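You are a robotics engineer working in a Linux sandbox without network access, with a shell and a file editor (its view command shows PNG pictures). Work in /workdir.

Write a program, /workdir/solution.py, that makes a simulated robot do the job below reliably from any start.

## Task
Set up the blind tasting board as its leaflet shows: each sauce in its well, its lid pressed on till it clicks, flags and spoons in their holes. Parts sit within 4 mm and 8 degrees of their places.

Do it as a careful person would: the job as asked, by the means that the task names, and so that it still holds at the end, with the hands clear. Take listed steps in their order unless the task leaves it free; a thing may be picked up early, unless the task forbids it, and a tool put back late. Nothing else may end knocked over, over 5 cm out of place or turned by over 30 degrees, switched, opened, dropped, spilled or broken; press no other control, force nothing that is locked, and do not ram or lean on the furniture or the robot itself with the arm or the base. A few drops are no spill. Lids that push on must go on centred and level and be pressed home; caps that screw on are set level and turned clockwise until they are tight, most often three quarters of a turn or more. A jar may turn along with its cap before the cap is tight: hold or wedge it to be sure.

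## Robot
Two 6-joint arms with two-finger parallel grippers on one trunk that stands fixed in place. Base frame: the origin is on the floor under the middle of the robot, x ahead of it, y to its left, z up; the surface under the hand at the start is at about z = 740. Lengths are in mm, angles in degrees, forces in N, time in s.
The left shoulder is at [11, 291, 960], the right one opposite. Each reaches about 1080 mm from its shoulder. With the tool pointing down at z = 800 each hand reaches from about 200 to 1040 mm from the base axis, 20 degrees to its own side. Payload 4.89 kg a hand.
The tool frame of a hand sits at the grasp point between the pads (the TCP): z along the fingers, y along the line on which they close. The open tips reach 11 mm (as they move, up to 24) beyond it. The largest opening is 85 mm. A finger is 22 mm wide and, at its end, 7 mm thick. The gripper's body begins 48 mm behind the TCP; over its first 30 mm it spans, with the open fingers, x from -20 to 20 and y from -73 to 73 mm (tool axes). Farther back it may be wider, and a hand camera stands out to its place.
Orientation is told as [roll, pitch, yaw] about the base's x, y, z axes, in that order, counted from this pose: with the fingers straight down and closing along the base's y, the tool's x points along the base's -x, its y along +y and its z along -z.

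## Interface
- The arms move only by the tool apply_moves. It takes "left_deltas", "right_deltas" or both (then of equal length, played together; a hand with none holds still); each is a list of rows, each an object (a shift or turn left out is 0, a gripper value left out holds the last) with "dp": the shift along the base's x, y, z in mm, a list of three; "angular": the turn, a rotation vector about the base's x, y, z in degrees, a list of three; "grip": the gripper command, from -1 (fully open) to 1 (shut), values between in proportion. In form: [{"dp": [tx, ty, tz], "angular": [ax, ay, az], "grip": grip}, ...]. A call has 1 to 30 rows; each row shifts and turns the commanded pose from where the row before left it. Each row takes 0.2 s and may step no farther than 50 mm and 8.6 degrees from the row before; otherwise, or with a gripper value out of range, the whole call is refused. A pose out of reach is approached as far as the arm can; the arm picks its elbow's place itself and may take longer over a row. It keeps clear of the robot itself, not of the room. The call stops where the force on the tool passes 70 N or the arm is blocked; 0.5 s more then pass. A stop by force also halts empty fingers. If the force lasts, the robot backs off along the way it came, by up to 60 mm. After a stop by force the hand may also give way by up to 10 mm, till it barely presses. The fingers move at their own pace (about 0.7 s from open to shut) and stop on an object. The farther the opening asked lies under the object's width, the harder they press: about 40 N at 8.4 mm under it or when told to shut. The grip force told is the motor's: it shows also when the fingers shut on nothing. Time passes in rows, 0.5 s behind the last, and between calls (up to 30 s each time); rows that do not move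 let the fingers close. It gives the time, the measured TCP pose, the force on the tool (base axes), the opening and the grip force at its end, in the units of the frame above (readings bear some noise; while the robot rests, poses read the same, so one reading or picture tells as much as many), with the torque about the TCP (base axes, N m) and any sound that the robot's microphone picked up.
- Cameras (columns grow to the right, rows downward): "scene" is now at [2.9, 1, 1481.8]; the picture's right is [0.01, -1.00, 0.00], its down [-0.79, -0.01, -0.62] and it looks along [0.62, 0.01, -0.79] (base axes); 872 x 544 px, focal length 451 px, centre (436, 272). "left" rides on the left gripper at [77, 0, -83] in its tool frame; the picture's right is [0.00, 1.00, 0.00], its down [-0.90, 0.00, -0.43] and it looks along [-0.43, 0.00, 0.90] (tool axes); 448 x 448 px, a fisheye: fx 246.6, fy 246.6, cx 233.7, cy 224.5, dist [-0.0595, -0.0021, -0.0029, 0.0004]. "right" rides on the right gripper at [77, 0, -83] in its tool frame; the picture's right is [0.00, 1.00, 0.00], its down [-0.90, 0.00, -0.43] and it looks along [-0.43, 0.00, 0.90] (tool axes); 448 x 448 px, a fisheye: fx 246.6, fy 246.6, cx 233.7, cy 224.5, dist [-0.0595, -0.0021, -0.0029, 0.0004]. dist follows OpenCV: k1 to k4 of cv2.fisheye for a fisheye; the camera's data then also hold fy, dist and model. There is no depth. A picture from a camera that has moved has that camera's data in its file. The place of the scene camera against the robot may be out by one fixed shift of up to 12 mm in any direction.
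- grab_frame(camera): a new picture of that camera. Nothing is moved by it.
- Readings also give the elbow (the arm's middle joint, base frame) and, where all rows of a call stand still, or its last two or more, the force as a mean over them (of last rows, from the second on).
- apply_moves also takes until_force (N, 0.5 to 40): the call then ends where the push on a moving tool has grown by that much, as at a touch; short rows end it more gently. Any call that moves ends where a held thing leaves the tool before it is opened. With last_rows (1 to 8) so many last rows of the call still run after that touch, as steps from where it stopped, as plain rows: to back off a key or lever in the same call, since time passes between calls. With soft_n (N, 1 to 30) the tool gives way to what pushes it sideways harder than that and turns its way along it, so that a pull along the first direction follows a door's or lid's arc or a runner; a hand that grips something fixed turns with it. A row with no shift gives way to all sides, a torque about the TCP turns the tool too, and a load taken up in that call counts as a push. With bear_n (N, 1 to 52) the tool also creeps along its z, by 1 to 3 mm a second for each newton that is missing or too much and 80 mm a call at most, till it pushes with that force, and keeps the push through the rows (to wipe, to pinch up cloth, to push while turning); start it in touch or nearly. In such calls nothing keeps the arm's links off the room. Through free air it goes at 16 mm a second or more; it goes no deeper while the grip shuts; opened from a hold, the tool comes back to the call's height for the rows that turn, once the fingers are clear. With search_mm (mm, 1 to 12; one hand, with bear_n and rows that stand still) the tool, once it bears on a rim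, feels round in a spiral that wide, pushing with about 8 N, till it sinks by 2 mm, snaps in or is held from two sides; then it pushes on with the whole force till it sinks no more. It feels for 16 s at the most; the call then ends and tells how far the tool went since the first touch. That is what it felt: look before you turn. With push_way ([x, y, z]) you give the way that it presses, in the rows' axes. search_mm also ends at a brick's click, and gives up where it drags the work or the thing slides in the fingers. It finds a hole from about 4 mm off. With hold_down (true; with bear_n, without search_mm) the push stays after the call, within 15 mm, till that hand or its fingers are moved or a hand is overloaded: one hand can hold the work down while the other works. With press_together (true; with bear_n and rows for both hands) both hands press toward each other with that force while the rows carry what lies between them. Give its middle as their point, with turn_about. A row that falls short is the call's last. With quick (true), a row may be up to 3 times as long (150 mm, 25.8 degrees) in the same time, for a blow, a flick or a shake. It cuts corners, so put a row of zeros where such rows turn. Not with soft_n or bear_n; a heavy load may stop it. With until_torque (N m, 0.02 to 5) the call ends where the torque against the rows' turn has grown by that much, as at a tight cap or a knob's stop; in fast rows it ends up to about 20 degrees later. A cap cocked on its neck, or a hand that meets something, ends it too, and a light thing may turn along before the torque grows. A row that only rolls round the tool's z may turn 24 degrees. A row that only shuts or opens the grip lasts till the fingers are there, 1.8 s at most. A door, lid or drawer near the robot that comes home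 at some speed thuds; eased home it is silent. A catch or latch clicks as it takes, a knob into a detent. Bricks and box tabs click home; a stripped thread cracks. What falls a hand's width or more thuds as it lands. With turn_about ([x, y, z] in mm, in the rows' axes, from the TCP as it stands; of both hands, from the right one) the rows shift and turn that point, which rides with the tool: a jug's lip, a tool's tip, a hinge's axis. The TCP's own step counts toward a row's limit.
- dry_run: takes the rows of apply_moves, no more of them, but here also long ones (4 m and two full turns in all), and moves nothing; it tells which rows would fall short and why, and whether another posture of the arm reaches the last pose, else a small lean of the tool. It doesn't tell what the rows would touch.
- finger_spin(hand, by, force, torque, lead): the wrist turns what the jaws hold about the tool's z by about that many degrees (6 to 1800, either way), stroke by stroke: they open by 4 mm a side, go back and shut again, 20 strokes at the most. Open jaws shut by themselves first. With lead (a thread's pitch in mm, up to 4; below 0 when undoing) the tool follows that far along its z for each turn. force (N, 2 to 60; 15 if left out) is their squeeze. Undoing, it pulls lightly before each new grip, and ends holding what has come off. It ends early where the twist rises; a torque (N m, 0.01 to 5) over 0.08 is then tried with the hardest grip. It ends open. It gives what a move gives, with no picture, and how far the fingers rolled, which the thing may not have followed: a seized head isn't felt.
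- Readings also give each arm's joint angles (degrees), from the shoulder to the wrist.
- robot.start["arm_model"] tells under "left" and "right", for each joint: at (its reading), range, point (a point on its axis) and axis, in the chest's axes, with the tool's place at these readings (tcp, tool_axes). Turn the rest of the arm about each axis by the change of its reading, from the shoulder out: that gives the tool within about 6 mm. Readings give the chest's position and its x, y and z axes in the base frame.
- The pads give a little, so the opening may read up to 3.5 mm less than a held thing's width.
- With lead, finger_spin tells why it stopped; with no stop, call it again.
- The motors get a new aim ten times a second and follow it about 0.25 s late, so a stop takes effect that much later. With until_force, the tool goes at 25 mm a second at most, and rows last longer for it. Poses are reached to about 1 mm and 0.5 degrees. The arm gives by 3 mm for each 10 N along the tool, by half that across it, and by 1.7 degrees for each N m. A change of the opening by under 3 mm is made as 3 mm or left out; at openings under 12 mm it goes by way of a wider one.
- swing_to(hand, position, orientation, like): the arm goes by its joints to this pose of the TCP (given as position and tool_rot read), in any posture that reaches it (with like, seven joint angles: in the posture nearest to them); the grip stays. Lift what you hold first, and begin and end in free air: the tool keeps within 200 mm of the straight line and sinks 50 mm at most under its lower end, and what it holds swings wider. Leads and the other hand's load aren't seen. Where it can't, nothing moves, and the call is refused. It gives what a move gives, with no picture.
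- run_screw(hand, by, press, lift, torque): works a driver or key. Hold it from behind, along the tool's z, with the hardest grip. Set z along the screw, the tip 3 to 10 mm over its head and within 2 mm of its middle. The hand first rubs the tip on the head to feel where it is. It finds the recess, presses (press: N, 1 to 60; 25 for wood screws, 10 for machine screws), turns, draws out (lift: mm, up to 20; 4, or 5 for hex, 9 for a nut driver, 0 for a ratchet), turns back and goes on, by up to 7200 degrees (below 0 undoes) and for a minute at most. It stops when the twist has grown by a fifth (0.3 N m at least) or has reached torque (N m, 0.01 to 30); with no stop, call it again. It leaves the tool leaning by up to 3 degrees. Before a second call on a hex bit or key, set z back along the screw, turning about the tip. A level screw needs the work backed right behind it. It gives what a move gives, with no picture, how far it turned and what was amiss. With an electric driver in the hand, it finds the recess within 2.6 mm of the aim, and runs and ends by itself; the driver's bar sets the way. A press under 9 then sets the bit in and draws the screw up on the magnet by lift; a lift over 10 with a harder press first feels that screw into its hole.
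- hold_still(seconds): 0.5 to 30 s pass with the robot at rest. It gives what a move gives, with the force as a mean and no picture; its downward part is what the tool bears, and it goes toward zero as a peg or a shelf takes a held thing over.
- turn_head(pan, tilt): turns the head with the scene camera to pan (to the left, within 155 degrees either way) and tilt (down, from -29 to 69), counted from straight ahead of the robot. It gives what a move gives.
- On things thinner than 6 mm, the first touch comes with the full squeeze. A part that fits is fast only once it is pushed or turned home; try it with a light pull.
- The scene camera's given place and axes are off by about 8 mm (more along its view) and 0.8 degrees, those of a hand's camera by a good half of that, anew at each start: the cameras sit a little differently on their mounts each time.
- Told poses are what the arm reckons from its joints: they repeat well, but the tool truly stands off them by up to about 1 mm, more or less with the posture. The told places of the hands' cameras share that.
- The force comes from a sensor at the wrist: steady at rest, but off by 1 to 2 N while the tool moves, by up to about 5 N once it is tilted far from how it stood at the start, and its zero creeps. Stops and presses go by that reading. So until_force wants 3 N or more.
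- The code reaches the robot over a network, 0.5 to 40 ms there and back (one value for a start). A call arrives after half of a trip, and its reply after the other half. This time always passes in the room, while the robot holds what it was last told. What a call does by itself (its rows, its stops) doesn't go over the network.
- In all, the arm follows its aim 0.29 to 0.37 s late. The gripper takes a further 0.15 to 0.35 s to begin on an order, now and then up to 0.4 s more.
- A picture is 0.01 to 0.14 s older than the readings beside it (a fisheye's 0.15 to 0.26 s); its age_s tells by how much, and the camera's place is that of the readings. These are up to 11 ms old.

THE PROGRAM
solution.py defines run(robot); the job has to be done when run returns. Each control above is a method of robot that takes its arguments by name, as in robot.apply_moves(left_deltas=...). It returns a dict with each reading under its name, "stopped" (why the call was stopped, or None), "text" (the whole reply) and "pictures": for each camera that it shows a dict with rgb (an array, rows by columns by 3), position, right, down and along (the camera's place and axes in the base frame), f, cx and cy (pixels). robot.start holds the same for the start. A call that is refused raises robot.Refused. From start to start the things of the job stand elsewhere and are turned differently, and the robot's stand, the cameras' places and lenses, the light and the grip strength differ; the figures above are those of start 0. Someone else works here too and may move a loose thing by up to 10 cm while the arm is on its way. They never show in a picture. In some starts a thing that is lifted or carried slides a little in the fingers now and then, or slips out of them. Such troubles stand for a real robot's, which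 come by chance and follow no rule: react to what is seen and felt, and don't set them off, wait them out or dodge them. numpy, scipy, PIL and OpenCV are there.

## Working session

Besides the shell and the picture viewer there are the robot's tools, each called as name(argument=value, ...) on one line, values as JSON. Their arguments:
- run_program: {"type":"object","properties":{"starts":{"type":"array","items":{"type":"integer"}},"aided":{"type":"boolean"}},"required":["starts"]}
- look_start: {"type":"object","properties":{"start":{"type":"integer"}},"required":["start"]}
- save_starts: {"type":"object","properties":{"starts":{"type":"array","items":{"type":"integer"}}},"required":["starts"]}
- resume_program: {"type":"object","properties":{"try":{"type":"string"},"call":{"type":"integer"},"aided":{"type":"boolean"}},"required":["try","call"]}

Start 0 reads:
clock: 0.0
left_position: [553.6, 86.7, 1083.9]
left_tool_rot: [0.0, 0.0, 0.0]
left_force: [0.0, 0.0, 0.0]
left_torque: [0.0, 0.0, 0.0]
left_finger_gap: 85.2
left_gripper_force: 0.0
left_joint angles: [21.0, 12.4, 0.0, 84.8, 97.2, 90.0, 21.0]
left_elbow: [143.1, 381.0, 1375.0]
right_position: [587.4, -396.8, 1015.7]
right_tool_rot: [0.0, 0.0, 0.0]
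right_force: [0.0, 0.0, 0.0]
right_torque: [0.0, 0.0, 0.0]
right_finger_gap: 85.2
right_gripper_force: 0.1
right_joint angles: [-12.2, 5.3, 0.0, 103.4, 108.7, 90.0, -12.2]
right_elbow: [100.1, -420.9, 1383.0]
chest position: [-0.0, 0.0, 959.8]
chest axes: [[1.0, 0.0, 0.0], [0.0, 1.0, 0.0], [0.0, 0.0, 1.0]]
head pan, tilt: [0.7, 52.0]
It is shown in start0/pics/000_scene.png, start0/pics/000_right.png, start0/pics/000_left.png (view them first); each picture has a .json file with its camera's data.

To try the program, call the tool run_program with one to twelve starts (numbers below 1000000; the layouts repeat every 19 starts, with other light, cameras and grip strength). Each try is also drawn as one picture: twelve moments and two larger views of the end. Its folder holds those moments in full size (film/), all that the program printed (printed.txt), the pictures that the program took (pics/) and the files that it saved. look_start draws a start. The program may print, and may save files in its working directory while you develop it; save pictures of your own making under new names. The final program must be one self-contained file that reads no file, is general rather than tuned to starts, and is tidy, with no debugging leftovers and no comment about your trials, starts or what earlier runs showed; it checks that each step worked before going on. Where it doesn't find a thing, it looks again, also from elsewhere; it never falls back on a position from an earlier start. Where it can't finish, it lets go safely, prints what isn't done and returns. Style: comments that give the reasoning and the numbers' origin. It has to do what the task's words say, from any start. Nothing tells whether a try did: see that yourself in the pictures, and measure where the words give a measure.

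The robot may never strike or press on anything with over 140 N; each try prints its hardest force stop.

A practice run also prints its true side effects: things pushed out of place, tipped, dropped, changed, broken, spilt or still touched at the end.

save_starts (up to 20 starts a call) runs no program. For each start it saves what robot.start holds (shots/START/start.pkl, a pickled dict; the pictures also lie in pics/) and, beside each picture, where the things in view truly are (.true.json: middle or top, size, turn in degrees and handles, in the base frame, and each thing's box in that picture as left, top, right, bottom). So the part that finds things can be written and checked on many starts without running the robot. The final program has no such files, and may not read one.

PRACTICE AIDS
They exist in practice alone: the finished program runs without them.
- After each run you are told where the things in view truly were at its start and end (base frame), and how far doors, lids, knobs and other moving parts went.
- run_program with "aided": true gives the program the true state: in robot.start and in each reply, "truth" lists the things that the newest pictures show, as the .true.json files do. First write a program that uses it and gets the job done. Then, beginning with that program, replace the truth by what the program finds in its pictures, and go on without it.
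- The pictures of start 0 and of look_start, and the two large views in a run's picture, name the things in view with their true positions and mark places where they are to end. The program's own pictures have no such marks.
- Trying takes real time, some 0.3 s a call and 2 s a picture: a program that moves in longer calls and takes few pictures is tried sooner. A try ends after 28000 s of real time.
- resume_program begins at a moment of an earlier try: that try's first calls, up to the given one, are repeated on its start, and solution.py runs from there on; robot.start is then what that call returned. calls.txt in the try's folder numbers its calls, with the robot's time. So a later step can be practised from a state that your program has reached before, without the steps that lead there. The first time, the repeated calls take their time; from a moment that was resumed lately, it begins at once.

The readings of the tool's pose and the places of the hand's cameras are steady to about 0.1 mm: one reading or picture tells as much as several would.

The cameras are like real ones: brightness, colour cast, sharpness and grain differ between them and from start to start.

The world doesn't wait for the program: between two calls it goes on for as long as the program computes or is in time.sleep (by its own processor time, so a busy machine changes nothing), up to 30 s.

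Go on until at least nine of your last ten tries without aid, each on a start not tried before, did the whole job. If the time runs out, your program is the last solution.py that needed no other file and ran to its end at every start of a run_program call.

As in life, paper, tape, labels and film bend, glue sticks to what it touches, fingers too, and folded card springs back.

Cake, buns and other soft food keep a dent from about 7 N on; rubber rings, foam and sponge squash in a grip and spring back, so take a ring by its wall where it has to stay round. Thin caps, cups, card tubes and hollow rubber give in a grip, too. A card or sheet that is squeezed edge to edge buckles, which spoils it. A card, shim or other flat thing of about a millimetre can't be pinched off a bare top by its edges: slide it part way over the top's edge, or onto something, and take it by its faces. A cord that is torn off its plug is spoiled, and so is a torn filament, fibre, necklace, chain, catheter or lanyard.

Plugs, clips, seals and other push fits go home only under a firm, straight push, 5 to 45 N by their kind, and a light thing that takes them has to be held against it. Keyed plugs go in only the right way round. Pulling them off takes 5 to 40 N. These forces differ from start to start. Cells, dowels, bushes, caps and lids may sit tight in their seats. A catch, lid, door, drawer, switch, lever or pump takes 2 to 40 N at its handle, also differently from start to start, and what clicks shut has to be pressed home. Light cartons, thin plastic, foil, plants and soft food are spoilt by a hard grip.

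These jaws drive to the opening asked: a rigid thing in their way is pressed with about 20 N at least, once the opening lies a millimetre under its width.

```bash
cd /workdir; ls -laR . | head -50; for f in start0/pics/*.json; do echo $f; cat $f; echo; done; nproc; free -g; python3 -V
```

```text
.:
total 16
drwxr-xr-x  4 agent agent 4096 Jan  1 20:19 .
drwxr-xr-x 22 root  root  4096 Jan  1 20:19 ..
drwxr-xr-x  2 agent agent 4096 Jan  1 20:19 pics
drwxr-xr-x  3 agent agent 4096 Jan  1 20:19 start0

./pics:
total 8
drwxr-xr-x 2 agent agent 4096 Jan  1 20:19 .
drwxr-xr-x 4 agent agent 4096 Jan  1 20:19 ..

./start0:
total 12
drwxr-xr-x 3 agent agent 4096 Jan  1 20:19 .
drwxr-xr-x 4 agent agent 4096 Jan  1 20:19 ..
drwxr-xr-x 2 agent agent 4096 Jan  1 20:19 pics

./start0/pics:
total 1240
drwxr-xr-x 2 agent agent   4096 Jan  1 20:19 .
drwxr-xr-x 3 agent agent   4096 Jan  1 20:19 ..
-rw-r--r-- 1 agent agent    270 Jan  1  1970 000_left.json
-rw-r--r-- 1 agent agent 263304 Jan  1  1970 000_left.png
-rw-r--r-- 1 agent agent    271 Jan  1  1970 000_right.json
-rw-r--r-- 1 agent agent 285923 Jan  1  1970 000_right.png
-rw-r--r-- 1 agent agent    191 Jan  1  1970 000_scene.json
-rw-r--r-- 1 agent agent 696067 Jan  1  1970 000_scene.png
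start0/pics/000_left.json
{"position": [477.3, 86.3, 1167.3], "right": [-0.0004, 1.0, 0.0003], "down": [0.9026, 0.0003, 0.4306], "along": [0.4306, 0.0005, -0.9026], "f": 246.6, "cx": 233.7, "cy": 224.5, "fy": 246.6, "dist": [-0.0595, -0.0021, -0.0029, 0.0004], "model": "fisheye", "age_s": 0.231}
start0/pics/000_right.json
{"position": [510.5, -395.8, 1099.1], "right": [-0.0006, 1.0, 0.0008], "down": [0.9025, 0.0003, 0.4309], "along": [0.4309, 0.001, -0.9025], "f": 246.6, "cx": 233.7, "cy": 224.5, "fy": 246.6, "dist": [-0.0595, -0.0021, -0.0029, 0.0004], "model": "fisheye", "age_s": 0.215}
start0/pics/000_scene.json
{"position": [2.9, 1.0, 1481.8], "right": [0.0116, -0.9999, 0.0], "down": [-0.788, -0.0092, -0.6156], "along": [0.6156, 0.0072, -0.7881], "f": 451.4, "cx": 436.0, "cy": 272.0, "age_s": 0.049}
2
               total        used        free      shared  buff/cache   available
Mem:               3           0           3           0           0           3
Swap:              0           0           0
Python 3.13.15
```

View /workdir/start0/pics/000_scene.png

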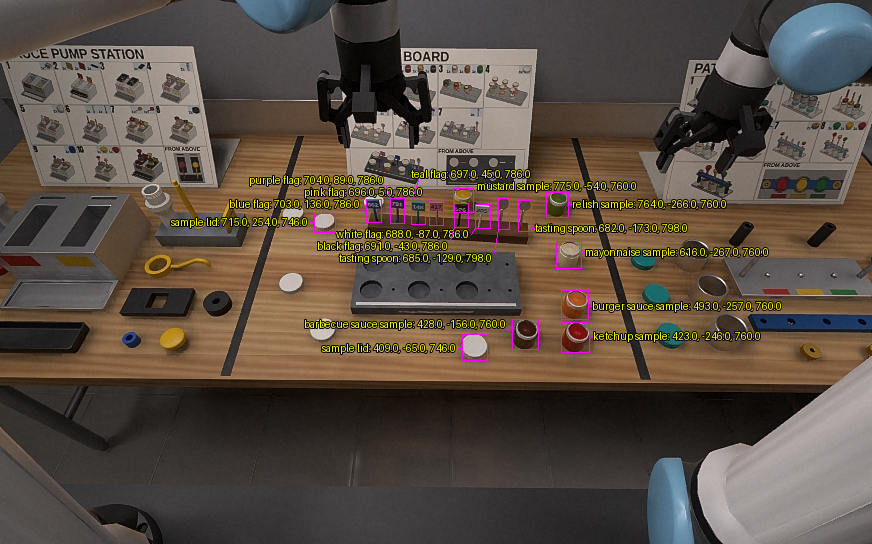

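View /workdir/start0/pics/000_left.png

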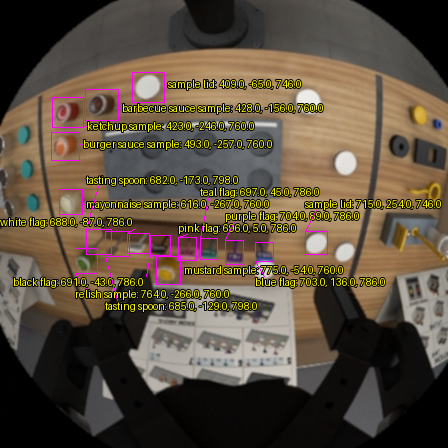

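View /workdir/start0/pics/000_right.png

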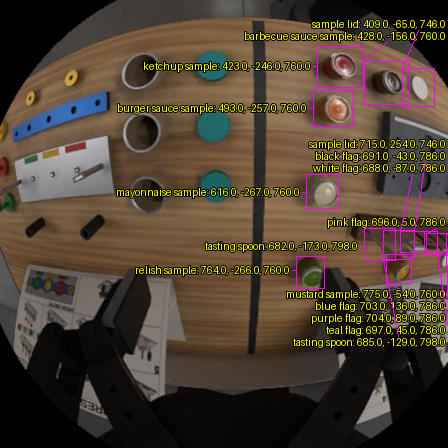

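save_starts(starts=[0,1,2,3,4,5,6,7,8,9,10,11,12,13,14,15,16,17,18])

```text
shots/0: start.pkl, pics/000_scene.true.json, pics/000_right.true.json, pics/000_left.true.json
shots/1: start.pkl, pics/000_scene.true.json, pics/000_right.true.json, pics/000_left.true.json
shots/2: start.pkl, pics/000_scene.true.json, pics/000_right.true.json, pics/000_left.true.json
shots/3: start.pkl, pics/000_scene.true.json, pics/000_right.true.json, pics/000_left.true.json
shots/4: start.pkl, pics/000_scene.true.json, pics/000_right.true.json, pics/000_left.true.json
shots/5: start.pkl, pics/000_scene.true.json, pics/000_right.true.json, pics/000_left.true.json
shots/6: start.pkl, pics/000_scene.true.json, pics/000_right.true.json, pics/000_left.true.json
shots/7: start.pkl, pics/000_scene.true.json, pics/000_right.true.json, pics/000_left.true.json
shots/8: start.pkl, pics/000_scene.true.json, pics/000_right.true.json, pics/000_left.true.json
shots/9: start.pkl, pics/000_scene.true.json, pics/000_right.true.json, pics/000_left.true.json
shots/10: start.pkl, pics/000_scene.true.json, pics/000_right.true.json, pics/000_left.true.json
shots/11: start.pkl, pics/000_scene.true.json, pics/000_right.true.json, pics/000_left.true.json
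shots/12: start.pkl, pics/000_scene.true.json, pics/000_right.true.json, pics/000_left.true.json
shots/13: start.pkl, pics/000_scene.true.json, pics/000_right.true.json, pics/000_left.true.json
shots/14: start.pkl, pics/000_scene.true.json, pics/000_right.true.json, pics/000_left.true.json
shots/15: start.pkl, pics/000_scene.true.json, pics/000_right.true.json, pics/000_left.true.json
shots/16: start.pkl, pics/000_scene.true.json, pics/000_right.true.json, pics/000_left.true.json
shots/17: start.pkl, pics/000_scene.true.json, pics/000_right.true.json, pics/000_left.true.json
shots/18: start.pkl, pics/000_scene.true.json, pics/000_right.true.json, pics/000_left.true.json
```

look_start(start=1)

```text
clock: 0.0
left_position: [670.1, 225.7, 1059.1]
left_tool_rot: [0.0, 0.0, 0.0]
left_force: [0.0, 0.0, 0.0]
left_torque: [0.0, 0.0, 0.0]
left_finger_gap: 85.2
left_gripper_force: 0.0
left_joint angles: [5.6, 19.1, 0.0, 79.8, 98.8, 90.0, 5.6]
left_elbow: [198.0, 399.2, 1362.1]
right_position: [526.2, -192.4, 1045.1]
right_tool_rot: [0.0, 0.0, 0.1]
right_force: [0.0, 0.0, 0.0]
right_torque: [0.0, 0.0, 0.0]
right_finger_gap: 85.2
right_gripper_force: 0.1
right_joint angles: [11.1, 2.9, 0.0, 101.4, 104.4, 90.0, 11.0]
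right_elbow: [79.9, -409.0, 1383.9]
chest position: [-0.0, 0.1, 959.9]
chest axes: [[1.0, 0.0, 0.0], [0.0, 1.0, 0.0], [0.0, 0.0, 1.0]]
head pan, tilt: [11.0, 58.0]
pictures: runs/002_start1/pics/000_scene.png, runs/002_start1/pics/000_right.png, runs/002_start1/pics/000_left.png
```

View /workdir/runs/002_start1/pics/000_scene.png

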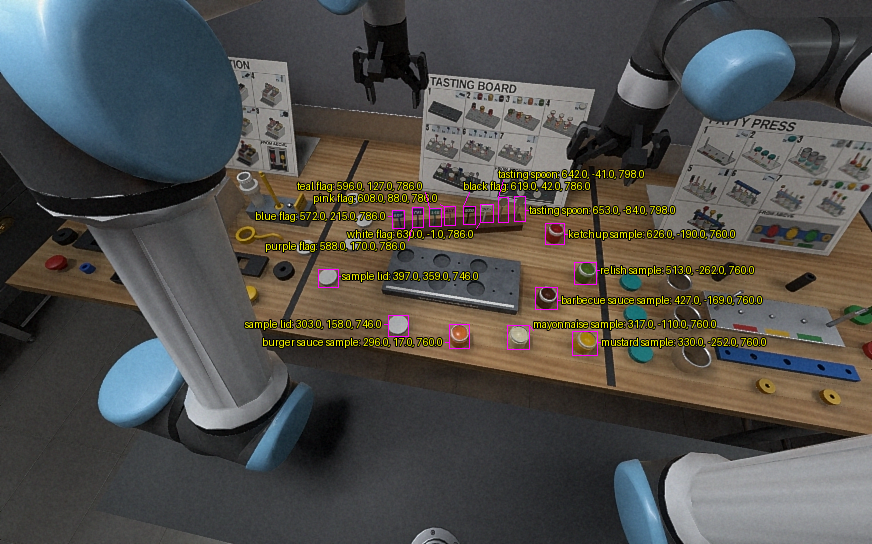

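```bash
cd /workdir; ls shots/0 shots/0/pics; cat shots/0/pics/000_scene.true.json; python3 -c "
import pickle
d=pickle.load(open('shots/0/start.pkl','rb'))
for k,v in d.items():
    if k=='pictures':
        for c,p in v.items(): print(c,{kk:(vv if kk!='rgb' else vv.shape) for kk,vv in p.items()})
    else: print(k,':',v)
"
```

```text
shots/0:
pics
start.pkl

shots/0/pics:
000_left.json
000_left.png
000_left.true.json
000_right.json
000_right.png
000_right.true.json
000_scene.json
000_scene.png
000_scene.true.json
{"time_s": 0.0, "things": [{"name": "barbecue sauce sample", "centre": [428.0, -156.0, 760.0], "size": [42.0, 42.0, 41.0], "yaw": -122.0, "tilt": 0, "foot_top_z": [740.0, 781.0], "box": [512, 319, 538, 349]}, {"name": "pink flag", "centre": [696.0, 5.0, 786.0], "size": [28.0, 5.0, 84.0], "yaw": -94.0, "tilt": 3, "foot_top_z": [743.0, 829.0], "box": [429, 201, 443, 225]}, {"name": "mustard sample", "centre": [775.0, -54.0, 760.0], "size": [42.0, 42.0, 41.0], "yaw": -137.0, "tilt": 0, "foot_top_z": [740.0, 781.0], "box": [453, 188, 473, 212]}, {"name": "blue flag", "centre": [703.0, 136.0, 786.0], "size": [28.0, 5.0, 84.0], "yaw": -94.0, "tilt": 4, "foot_top_z": [743.0, 829.0], "box": [366, 199, 381, 222]}, {"name": "ketchup sample", "centre": [423.0, -246.0, 760.0], "size": [42.0, 42.0, 41.0], "yaw": -168.0, "tilt": 0, "foot_top_z": [740.0, 781.0], "box": [561, 322, 589, 352]}, {"name": "white flag", "centre": [688.0, -87.0, 786.0], "size": [28.0, 5.0, 84.0], "yaw": -94.0, "tilt": 3, "foot_top_z": [743.0, 829.0], "box": [475, 204, 490, 228]}, {"name": "relish sample", "centre": [764.0, -266.0, 760.0], "size": [42.0, 42.0, 41.0], "yaw": 95.0, "tilt": 0, "foot_top_z": [740.0, 781.0], "box": [546, 192, 568, 217]}, {"name": "purple flag", "centre": [704.0, 89.0,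 786.0], "size": [28.0, 5.0, 84.0], "yaw": -94.0, "tilt": 4, "foot_top_z": [743.0, 829.0], "box": [390, 198, 404, 223]}, {"name": "burger sauce sample", "centre": [493.0, -257.0, 760.0], "size": [42.0, 42.0, 41.0], "yaw": 111.0, "tilt": 0, "foot_top_z": [740.0, 781.0], "box": [561, 290, 588, 319]}, {"name": "black flag", "centre": [691.0, -43.0, 786.0], "size": [28.0, 5.0, 84.0], "yaw": -94.0, "tilt": 3, "foot_top_z": [743.0, 829.0], "box": [454, 203, 468, 227]}, {"name": "mayonnaise sample", "centre": [616.0, -267.0, 760.0], "size": [42.0, 42.0, 41.0], "yaw": 169.0, "tilt": 0, "foot_top_z": [740.0, 781.0], "box": [556, 241, 581, 268]}, {"name": "teal flag", "centre": [697.0, 45.0, 786.0], "size": [28.0, 5.0, 84.0], "yaw": -94.0, "tilt": 3, "foot_top_z": [743.0, 829.0], "box": [411, 201, 425, 224]}, {"name": "tasting spoon", "centre": [685.0, -129.0, 798.0], "size": [22.0, 6.0, 108.0], "yaw": -94.0, "tilt": 0, "foot_top_z": [744.0, 852.0], "box": [498, 198, 509, 229]}, {"name": "tasting spoon", "centre": [682.0, -173.0, 798.0], "size": [22.0, 6.0, 108.0], "yaw": -94.0, "tilt": 0, "foot_top_z": [744.0, 852.0], "box": [518, 200, 531, 231]}, {"name": "sample lid", "centre": [715.0, 254.0, 746.0], "size": [46.0, 46.0, 12.0], "yaw": -80.0, "tilt": 0, "foot_top_z": [740.0, 752.0], "box": [314, 213, 335, 232]}, {"name": "sample lid", "centre": [409.0, -65.0, 746.0], "size": [46.0, 46.0, 12.0], "yaw": -96.0, "tilt": 0, "foot_top_z": [740.0, 752.0], "box": [462, 334, 487, 360]}]}stopped : None
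text : clock: 0.0
left_position: [553.6, 86.7, 1083.9]
left_tool_rot: [0.0, 0.0, 0.0]
left_force: [0.0, 0.0, 0.0]
left_torque: [0.0, 0.0, 0.0]
left_finger_gap: 85.2
left_gripper_force: 0.0
left_joint angles: [21.0, 12.4, 0.0, 84.8, 97.2, 90.0, 21.0]
left_elbow: [143.1, 381.0, 1375.0]
right_position: [587.4, -396.8, 1015.7]
right_tool_rot: [0.0, 0.0, 0.0]
right_force: [0.0, 0.0, 0.0]
right_torque: [0.0, 0.0, 0.0]
right_finger_gap: 85.2
right_gripper_force: 0.1
right_joint angles: [-12.2, 5.3, 0.0, 103.4, 108.7, 90.0, -12.2]
right_elbow: [100.1, -420.9, 1383.0]
chest position: [-0.0, 0.0, 959.8]
chest axes: [[1.0, 0.0, 0.0], [0.0, 1.0, 0.0], [0.0, 0.0, 1.0]]
head pan, tilt: [0.7, 52.0]
clock : 0.0
left_position : [553.6, 86.7, 1083.9]
left_tool_rot : [0.0, 0.0, 0.0]
left_force : [0.0, 0.0, 0.0]
left_torque : [0.0, 0.0, 0.0]
left_finger_gap : 85.2
left_gripper_force : 0.0
left_joint angles : [21.0, 12.4, 0.0, 84.8, 97.2, 90.0, 21.0]
left_elbow : [143.1, 381.0, 1375.0]
right_position : [587.4, -396.8, 1015.7]
right_tool_rot : [0.0, 0.0, 0.0]
right_force : [0.0, 0.0, 0.0]
right_torque : [0.0, 0.0, 0.0]
right_finger_gap : 85.2
right_gripper_force : 0.1
right_joint angles : [-12.2, 5.3, 0.0, 103.4, 108.7, 90.0, -12.2]
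right_elbow : [100.1, -420.9, 1383.0]
chest position : [-0.0, 0.0, 959.8]
chest axes : [[1.0, 0.0, 0.0], [0.0, 1.0, 0.0], [0.0, 0.0, 1.0]]
head pan, tilt : [0.7, 52.0]
scene {'position': array([2.9000e+00, 1.0000e+00, 1.4818e+03]), 'right': array([ 0.0116, -0.9999,  0.    ]), 'down': array([-0.788 , -0.0092, -0.6156]), 'along': array([ 0.6156,  0.0072, -0.7881]), 'f': 451.4, 'cx': 436.0, 'cy': 272.0, 'age_s': 0.049, 'rgb': (544, 872, 3)}
right {'position': array([ 510.5, -395.8, 1099.1]), 'right': array([-6.e-04,  1.e+00,  8.e-04]), 'down': array([9.025e-01, 3.000e-04, 4.309e-01]), 'along': array([ 0.4309,  0.001 , -0.9025]), 'f': 246.6, 'cx': 233.7, 'cy': 224.5, 'fy': 246.6, 'dist': array([-0.0595, -0.0021, -0.0029,  0.0004]), 'model': 'fisheye', 'age_s': 0.215, 'rgb': (448, 448, 3)}
left {'position': array([ 477.3,   86.3, 1167.3]), 'right': array([-4.e-04,  1.e+00,  3.e-04]), 'down': array([9.026e-01, 3.000e-04, 4.306e-01]), 'along': array([ 4.306e-01,  5.000e-04, -9.026e-01]), 'f': 246.6, 'cx': 233.7, 'cy': 224.5, 'fy': 246.6, 'dist': array([-0.0595, -0.0021, -0.0029,  0.0004]), 'model': 'fisheye', 'age_s': 0.231, 'rgb': (448, 448, 3)}
arm_model : {'left': {'at': [21.01, 12.42, 0.0, 84.78, 97.2, 89.99, 21.0], 'range': [[-170.0, 170.0], [-95.0, 112.0], [0.0, 0.0], [2.0, 164.0], [-66.0, 273.0], [-170.0, 170.0], [-175.0, 175.0]], 'point': [[60.0, 420.0, 0.0], [10.5, 291.2, 0.0], [10.5, 291.2, 0.0], [142.8, 380.7, 415.1], [505.9, 241.2, 365.9], [460.3, 122.7, 365.9], [553.7, 86.8, 265.9]], 'axis': [[0.0, 0.0, -1.0], [0.3586, 0.9335, 0.0], [0.0, 0.0, 0.0], [0.3586, 0.9335, 0.0], [-0.3586, -0.9335, 0.0], [0.9335, -0.3586, 0.0001], [0.0, 0.0002, 1.0]], 'slides': [False, False, False, False, False, False, False], 'tcp': [553.7, 86.8, 123.9], 'tool_axes': [[-1.0, 0.0002, 0.0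], [0.0002, 1.0, -0.0002], [0.0, -0.0002, -1.0]]}, 'right': {'at': [-12.2, 5.29, 0.0, 103.37, 108.69, 89.99, -12.2], 'range': [[-170.0, 170.0], [-95.0, 112.0], [0.0, 0.0], [2.0, 164.0], [-66.0, 273.0], [-170.0, 170.0], [-175.0, 175.0]], 'point': [[60.0, -420.0, 0.0], [89.2, -285.1, 0.0], [89.2, -285.1, 0.0], [99.8, -421.4, 423.2], [462.8, -499.9, 297.8], [489.6, -375.8, 297.8], [587.4, -396.9, 197.8]], 'axis': [[0.0, 0.0, 1.0], [0.2114, 0.9774, 0.0], [0.0, 0.0, 0.0], [0.2114, 0.9774, 0.0], [-0.2114, -0.9774, 0.0], [-0.9774, 0.2114, -0.0005], [0.0005, 0.0001, -1.0]], 'slides': [False, False, False, False, False, False, False], 'tcp': [587.5, -396.9, 55.8], 'tool_axes': [[-1.0, 0.0, -0.0005], [0.0, 1.0, 0.0001], [0.0005, 0.0001, -1.0]]}}
```

```bash
cd /workdir; python3 -c "
import json,glob,pickle
for s in range(19):
    T={}
    for c in ['scene','left','right']:
        for t in json.load(open(f'shots/{s}/pics/000_{c}.true.json'))['things']:
            T[(t['name'],tuple(t['centre']))]=t
    d=pickle.load(open(f'shots/{s}/start.pkl','rb'))
    print('==',s,d['left_position'],d['right_position'],d['text'].splitlines()[-1], 'f',d['pictures']['scene']['f'],d['pictures']['left']['f'],d['pictures']['right']['f'])
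    print('; '.join(f\"{k[0].replace(' sample','')} {[int(x) for x in k[1]]} y{int(t['yaw'])}\" for k,t in sorted(T.items())))
"

```

```text
== 0 [553.6, 86.7, 1083.9] [587.4, -396.8, 1015.7] head pan, tilt: [0.7, 52.0] f 451.4 246.6 246.6
barbecue sauce [428, -156, 760] y-122; black flag [691, -43, 786] y-94; blue flag [703, 136, 786] y-94; burger sauce [493, -257, 760] y111; ketchup [423, -246, 760] y-168; mayonnaise [616, -267, 760] y169; mustard [775, -54, 760] y-137; pink flag [696, 5, 786] y-94; purple flag [704, 89, 786] y-94; relish [764, -266, 760] y95; sample lid [409, -65, 746] y-96; sample lid [715, 254, 746] y-80; tasting spoon [682, -173, 798] y-94; tasting spoon [685, -129, 798] y-94; teal flag [697, 45, 786] y-94; white flag [688, -87, 786] y-94
== 1 [670.1, 225.7, 1059.1] [526.2, -192.4, 1045.1] head pan, tilt: [11.0, 58.0] f 345.5 246.6 246.6
barbecue sauce [427, -169, 760] y-19; black flag [619, 42, 786] y-75; blue flag [572, 215, 786] y-75; burger sauce [296, 17, 760] y-168; ketchup [626, -190, 760] y31; mayonnaise [317, -110, 760] y102; mustard [330, -252, 760] y175; pink flag [608, 88, 786] y-75; purple flag [588, 170, 786] y-75; relish [513, -262, 760] y-79; sample lid [303, 158, 746] y-119; sample lid [397, 359, 746] y-55; tasting spoon [642, -41, 798] y-75; tasting spoon [653, -84, 798] y-75; teal flag [596, 127, 786] y-75; white flag [630, -1, 786] y-75
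== 2 [547.1, 122.3, 1031.2] [698.6, -346.7, 985.2] head pan, tilt: [-8.2, 54.2] f 363.9 246.6 246.6
barbecue sauce [348, -47, 760] y40; black flag [639, -75, 786] y-90; blue flag [638, 104, 786] y-90; burger sauce [378, -134, 760] y58; ketchup [618, -274, 760] y-139; mayonnaise [597, -401, 760] y24; mustard [397, -261, 760] y-95; pink flag [640, -27, 786] y-90; purple flag [641, 57, 786] y-90; relish [719, -265, 760] y98; sample lid [365, 86, 746] y-145; sample lid [601, 188, 746] y106; tasting spoon [639, -205, 798] y-90; tasting spoon [639, -161, 798] y-90; teal flag [639, 13, 786] y-90; white flag [639, -119, 786] y-90
== 3 [618.6, 48.7, 1001.8] [570.3, -356.4, 1033.6] head pan, tilt: [10.9, 61.1] f 388.5 246.6 246.6
barbecue sauce [665, -284, 760] y115; black flag [540, -64, 786] y-87; blue flag [532, 116, 786] y-88; burger sauce [246, -254, 760] y105; ketchup [275, -125, 760] y4; mayonnaise [315, -267, 760] y-170; mustard [478, -270, 760] y163; pink flag [540, -16, 786] y-87; purple flag [537, 69, 786] y-88; relish [395, -232, 760] y9; sample lid [305, 348, 746] y-176; sample lid [641, 261, 746] y113; tasting spoon [545, -150, 798] y-87; tasting spoon [547, -194, 798] y-87; teal flag [536, 24, 786] y-87; white flag [543, -107, 786] y-87
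== 4 [673.9, 224.2, 1014.5] [699.6, -331.9, 1005.7] head pan, tilt: [6.7, 55.5] f 451.8 246.6 246.6
barbecue sauce [649, -111, 760] y71; black flag [623, 116, 786] y-91; blue flag [625, 295, 786] y-91; burger sauce [374, -306, 760] y-179; ketchup [373, -27, 760] y-167; mayonnaise [587, -292, 760] y-28; mustard [386, -159, 760] y74; pink flag [625, 163, 786] y-91; purple flag [628, 248, 786] y-91; relish [452, -275, 760] y65; sample lid [360, 93, 746] y44; sample lid [609, 376, 746] y149; tasting spoon [621, -15, 798] y-91; tasting spoon [622, 29, 798] y-91; teal flag [624, 204, 786] y-91; white flag [622, 72, 786] y-91
== 5 [532.1, 176.8, 1032.3] [632.1, -375.4, 1038.1] head pan, tilt: [0.5, 59.1] f 395.9 246.6 246.6
barbecue sauce [530, -180, 760] y-13; black flag [557, 19, 786] y-77; blue flag [515, 193, 786] y-77; burger sauce [275, -141, 760] y-53; ketchup [576, -370, 760] y-7; mayonnaise [561, -288, 760] y-105; mustard [324, -312, 760] y-79; pink flag [548, 65, 786] y-77; purple flag [529, 148, 786] y-77; relish [647, -270, 760] y14; sample lid [256, 70, 746] y38; sample lid [600, 266, 746] y-20; tasting spoon [577, -65, 798] y-77; tasting spoon [587, -108, 798] y-77; teal flag [537, 104, 786] y-77; white flag [567, -24, 786] y-77
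== 6 [690.4, 357.7, 1026.9] [678.0, -160.1, 987.8] head pan, tilt: [11.0, 56.4] f 417.0 246.6 246.6
barbecue sauce [668, 58, 760] y88; black flag [584, 149, 786] y-92; blue flag [589, 329, 786] y-92; burger sauce [468, -89, 760] y-94; ketchup [321, -5, 760] y63; mayonnaise [650, -138, 760] y17; mustard [652, -45, 760] y-37; pink flag [587, 197, 786] y-92; purple flag [591, 281, 786] y-92; relish [433, -192, 760] y35; sample lid [299, 191, 746] y8; sample lid [661, 435, 746] y104; tasting spoon [580, 19, 798] y-92; tasting spoon [581, 63, 798] y-92; teal flag [587, 237, 786] y-92; white flag [582, 106, 786] y-92
== 7 [599.3, 195.3, 1075.8] [505.7, -240.8, 1013.7] head pan, tilt: [9.1, 56.7] f 394.0 246.6 246.6
barbecue sauce [308, -263, 760] y-95; black flag [635, 88, 786] y-94; blue flag [645, 267, 786] y-94; burger sauce [586, -258, 760] y-65; ketchup [635, -127, 760] y-164; mayonnaise [456, -112, 760] y118; mustard [407, -219, 760] y-153; pink flag [640, 136, 786] y-94; purple flag [646, 220, 786] y-94; relish [316, 5, 760] y-146; sample lid [379, 431, 746] y-12; sample lid [516, 382, 746] y102; tasting spoon [628, -42, 798] y-94; tasting spoon [630, 2, 798] y-94; teal flag [640, 176, 786] y-94; white flag [632, 44, 786] y-94
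== 8 [583.3, 200.2, 1065.5] [567.3, -298.5, 990.3] head pan, tilt: [9.4, 56.5] f 382.5 246.6 246.6
barbecue sauce [523, -155, 760] y-39; black flag [627, 46, 786] y-99; blue flag [655, 224, 786] y-99; burger sauce [412, -259, 760] y144; ketchup [337, -212, 760] y-7; mayonnaise [520, -242, 760] y-172; mustard [434, -169, 760] y21; pink flag [636, 93, 786] y-99; purple flag [651, 176, 786] y-99; relish [652, -204, 760] y-97; sample lid [302, 136, 746] y-172; sample lid [521, 407, 746] y-73; tasting spoon [607, -82, 798] y-99; tasting spoon [614, -39, 798] y-99; teal flag [641, 133, 786] y-99; white flag [620, 3, 786] y-99
== 9 [688.3, 334.8, 1026.6] [545.9, -128.3, 1076.2] head pan, tilt: [12.5, 57.1] f 432.5 246.6 246.6
barbecue sauce [435, -60, 760] y40; black flag [590, 115, 786] y-92; blue flag [595, 294, 786] y-92; burger sauce [307, -16, 760] y-123; ketchup [514, -85, 760] y5; mayonnaise [480, -182, 760] y-168; mustard [668, 85, 760] y-104; pink flag [593, 163, 786] y-92; purple flag [597, 247, 786] y-92; relish [594, -118, 760] y55; sample lid [309, 106, 746] y137; sample lid [352, 379, 746] y148; tasting spoon [587, -15, 798] y-92; tasting spoon [588, 29, 798] y-92; teal flag [593, 203, 786] y-92; white flag [589, 71, 786] y-92
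== 10 [531.9, 177.0, 1073.9] [627.5, -432.9, 1028.2] head pan, tilt: [-0.5, 49.4] f 402.5 246.6 246.6
barbecue sauce [505, -78, 760] y82; black flag [778, -65, 786] y-94; blue flag [789, 115, 786] y-94; burger sauce [655, -275, 760] y-27; ketchup [538, -330, 760] y75; mayonnaise [747, -326, 760] y-85; mustard [578, -257, 760] y-108; pink flag [783, -17, 786] y-94; purple flag [790, 67, 786] y-94; relish [492, -209, 760] y158; sample lid [508, 29, 746] y107; sample lid [574, 239, 746] y-123; tasting spoon [771, -194, 798] y-94; tasting spoon [773, -151, 798] y-94; teal flag [784, 23, 786] y-94; white flag [776, -108, 786] y-94
== 11 [647.5, 209.6, 1050.4] [622.7, -369.7, 1016.0] head pan, tilt: [9.3, 61.0] f 436.4 246.6 246.6
barbecue sauce [562, -257, 760] y84; black flag [522, 44, 786] y-91; blue flag [524, 223, 786] y-91; burger sauce [246, -216, 760] y-119; ketchup [276, 86, 760] y-149; mayonnaise [260, 8, 760] y145; mustard [526, -173, 760] y45; pink flag [525, 91, 786] y-91; purple flag [527, 176, 786] y-91; relish [335, -188, 760] y12; sample lid [268, 180, 746] y-38; sample lid [273, 301, 746] y-47; tasting spoon [521, -86, 798] y-91; tasting spoon [521, -42, 798] y-91; teal flag [523, 132, 786] y-91; white flag [521, 0, 786] y-91
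== 12 [692.5, 307.3, 1020.0] [631.4, -183.8, 1022.7] head pan, tilt: [2.3, 57.2] f 353.8 246.6 246.6
barbecue sauce [429, -130, 760] y-40; black flag [590, 50, 786] y-94; blue flag [602, 230, 786] y-94; burger sauce [303, 97, 760] y170; ketchup [299, -76, 760] y-100; mayonnaise [366, -215, 760] y35; mustard [440, -232, 760] y95; pink flag [595, 98, 786] y-94; purple flag [602, 182, 786] y-94; relish [504, -133, 760] y104; sample lid [490, 344, 746] y-58; sample lid [620, 387, 746] y-46; tasting spoon [581, -79, 798] y-94; tasting spoon [584, -36, 798] y-94; teal flag [596, 138, 786] y-94; white flag [587, 7, 786] y-94
== 13 [546.7, 263.8, 998.6] [617.6, -264.1, 1051.1] head pan, tilt: [13.1, 60.5] f 429.7 246.6 246.6
barbecue sauce [632, -21, 760] y107; black flag [539, 102, 786] y-89; blue flag [536, 282, 786] y-89; burger sauce [279, -216, 760] y43; ketchup [342, -130, 760] y-118; mayonnaise [254, -49, 760] y62; mustard [505, -104, 760] y2; pink flag [540, 150, 786] y-89; purple flag [540, 234, 786] y-89; relish [454, -210, 760] y66; sample lid [266, 155, 746] y-123; sample lid [338, 358, 746] y-123; tasting spoon [541, -28, 798] y-89; tasting spoon [541, 16, 798] y-89; teal flag [538, 190, 786] y-89; white flag [540, 58, 786] y-89
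== 14 [650.1, 188.7, 1046.3] [618.2, -380.8, 1048.9] head pan, tilt: [-0.4, 56.2] f 414.2 246.6 246.6
barbecue sauce [684, -66, 760] y148; black flag [593, -122, 786] y-82; blue flag [567, 56, 786] y-82; burger sauce [346, -221, 760] y-92; ketchup [478, -291, 760] y-67; mayonnaise [438, -202, 760] y-115; mustard [334, -351, 760] y171; pink flag [588, -74, 786] y-82; purple flag [577, 10, 786] y-82; relish [319, -78, 760] y111; sample lid [415, 245, 746] y-65; sample lid [609, 257, 746] y179; tasting spoon [606, -207, 798] y-82; tasting spoon [612, -250, 798] y-82; teal flag [580, -34, 786] y-82; white flag [599, -165, 786] y-82
== 15 [522.4, 202.2, 1007.0] [675.1, -236.5, 1060.6] head pan, tilt: [9.8, 57.8] f 367.2 246.6 246.6
barbecue sauce [331, -140, 760] y23; black flag [606, 67, 786] y-93; blue flag [615, 247, 786] y-93; burger sauce [303, 77, 760] y-172; ketchup [323, -239, 760] y81; mayonnaise [582, -126, 760] y-158; mustard [566, -248, 760] y7; pink flag [611, 115, 786] y-93; purple flag [616, 199, 786] y-93; relish [458, -163, 760] y-111; sample lid [340, 385, 746] y-136; sample lid [539, 400, 746] y91; tasting spoon [601, -63, 798] y-93; tasting spoon [603, -19, 798] y-93; teal flag [611, 155, 786] y-93; white flag [605, 24, 786] y-93
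== 16 [718.6, 336.8, 992.1] [697.4, -301.9, 1038.8] head pan, tilt: [11.5, 57.8] f 383.1 246.6 246.6
barbecue sauce [480, -248, 760] y104; black flag [567, 138, 786] y-88; blue flag [560, 317, 786] y-88; burger sauce [564, -158, 760] y-48; ketchup [303, 174, 760] y-49; mayonnaise [287, -120, 760] y-76; mustard [643, -75, 760] y-23; pink flag [567, 186, 786] y-88; purple flag [565, 270, 786] y-88; relish [557, -249, 760] y-8; sample lid [302, 339, 746] y103; sample lid [373, 416, 746] y-62; tasting spoon [571, 52, 798] y-88; tasting spoon [572, 8, 798] y-88; teal flag [564, 226, 786] y-88; white flag [569, 94, 786] y-88
== 17 [668.1, 283.9, 1031.9] [702.0, -341.7, 1022.6] head pan, tilt: [10.6, 60.2] f 421.0 246.6 246.6
barbecue sauce [265, 64, 760] y22; black flag [505, 95, 786] y-90; blue flag [504, 275, 786] y-90; burger sauce [282, -216, 760] y125; ketchup [282, -54, 760] y-139; mayonnaise [526, -227, 760] y-13; mustard [636, -303, 760] y159; pink flag [507, 143, 786] y-90; purple flag [508, 227, 786] y-90; relish [386, -231, 760] y76; sample lid [268, 216, 746] y45; sample lid [331, 329, 746] y85; tasting spoon [505, -35, 798] y-90; tasting spoon [505, 9, 798] y-90; teal flag [505, 183, 786] y-90; white flag [505, 51, 786] y-90
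== 18 [574.0, 172.2, 986.9] [666.0, -348.9, 1088.1] head pan, tilt: [3.1, 57.1] f 377.2 246.6 246.6
barbecue sauce [557, -208, 760] y-6; black flag [598, 39, 786] y-90; blue flag [598, 219, 786] y-90; burger sauce [318, -311, 760] y138; ketchup [310, -108, 760] y86; mayonnaise [641, -309, 760] y98; mustard [674, 42, 760] y-90; pink flag [600, 87, 786] y-90; purple flag [601, 171, 786] y-90; relish [475, -221, 760] y-65; sample lid [304, -16, 746] y-55; sample lid [449, 303, 746] y164; tasting spoon [598, -91, 798] y-90; tasting spoon [598, -47, 798] y-90; teal flag [598, 127, 786] y-90; white flag [598, -5, 786] y-90
```

```bash
cd /workdir; mkdir -p dev; python3 -c "
from PIL import Image
for j,rng in enumerate([range(0,6),range(6,12),range(12,19)]):
    W=Image.new('RGB',(872*2,544*(4 if j==2 else 3)))
    for i,s in enumerate(rng):
        W.paste(Image.open(f'shots/{s}/pics/000_scene.png'),((i%2)*872,(i//2)*544))
    W.save(f'dev/scenes{j}.png')
im=Image.open('shots/1/pics/000_scene.png').crop((400,60,620,230)).resize((1320,1020),Image.BICUBIC); im.save('dev/leaf1.png')
"

```

```text
(no output)
```

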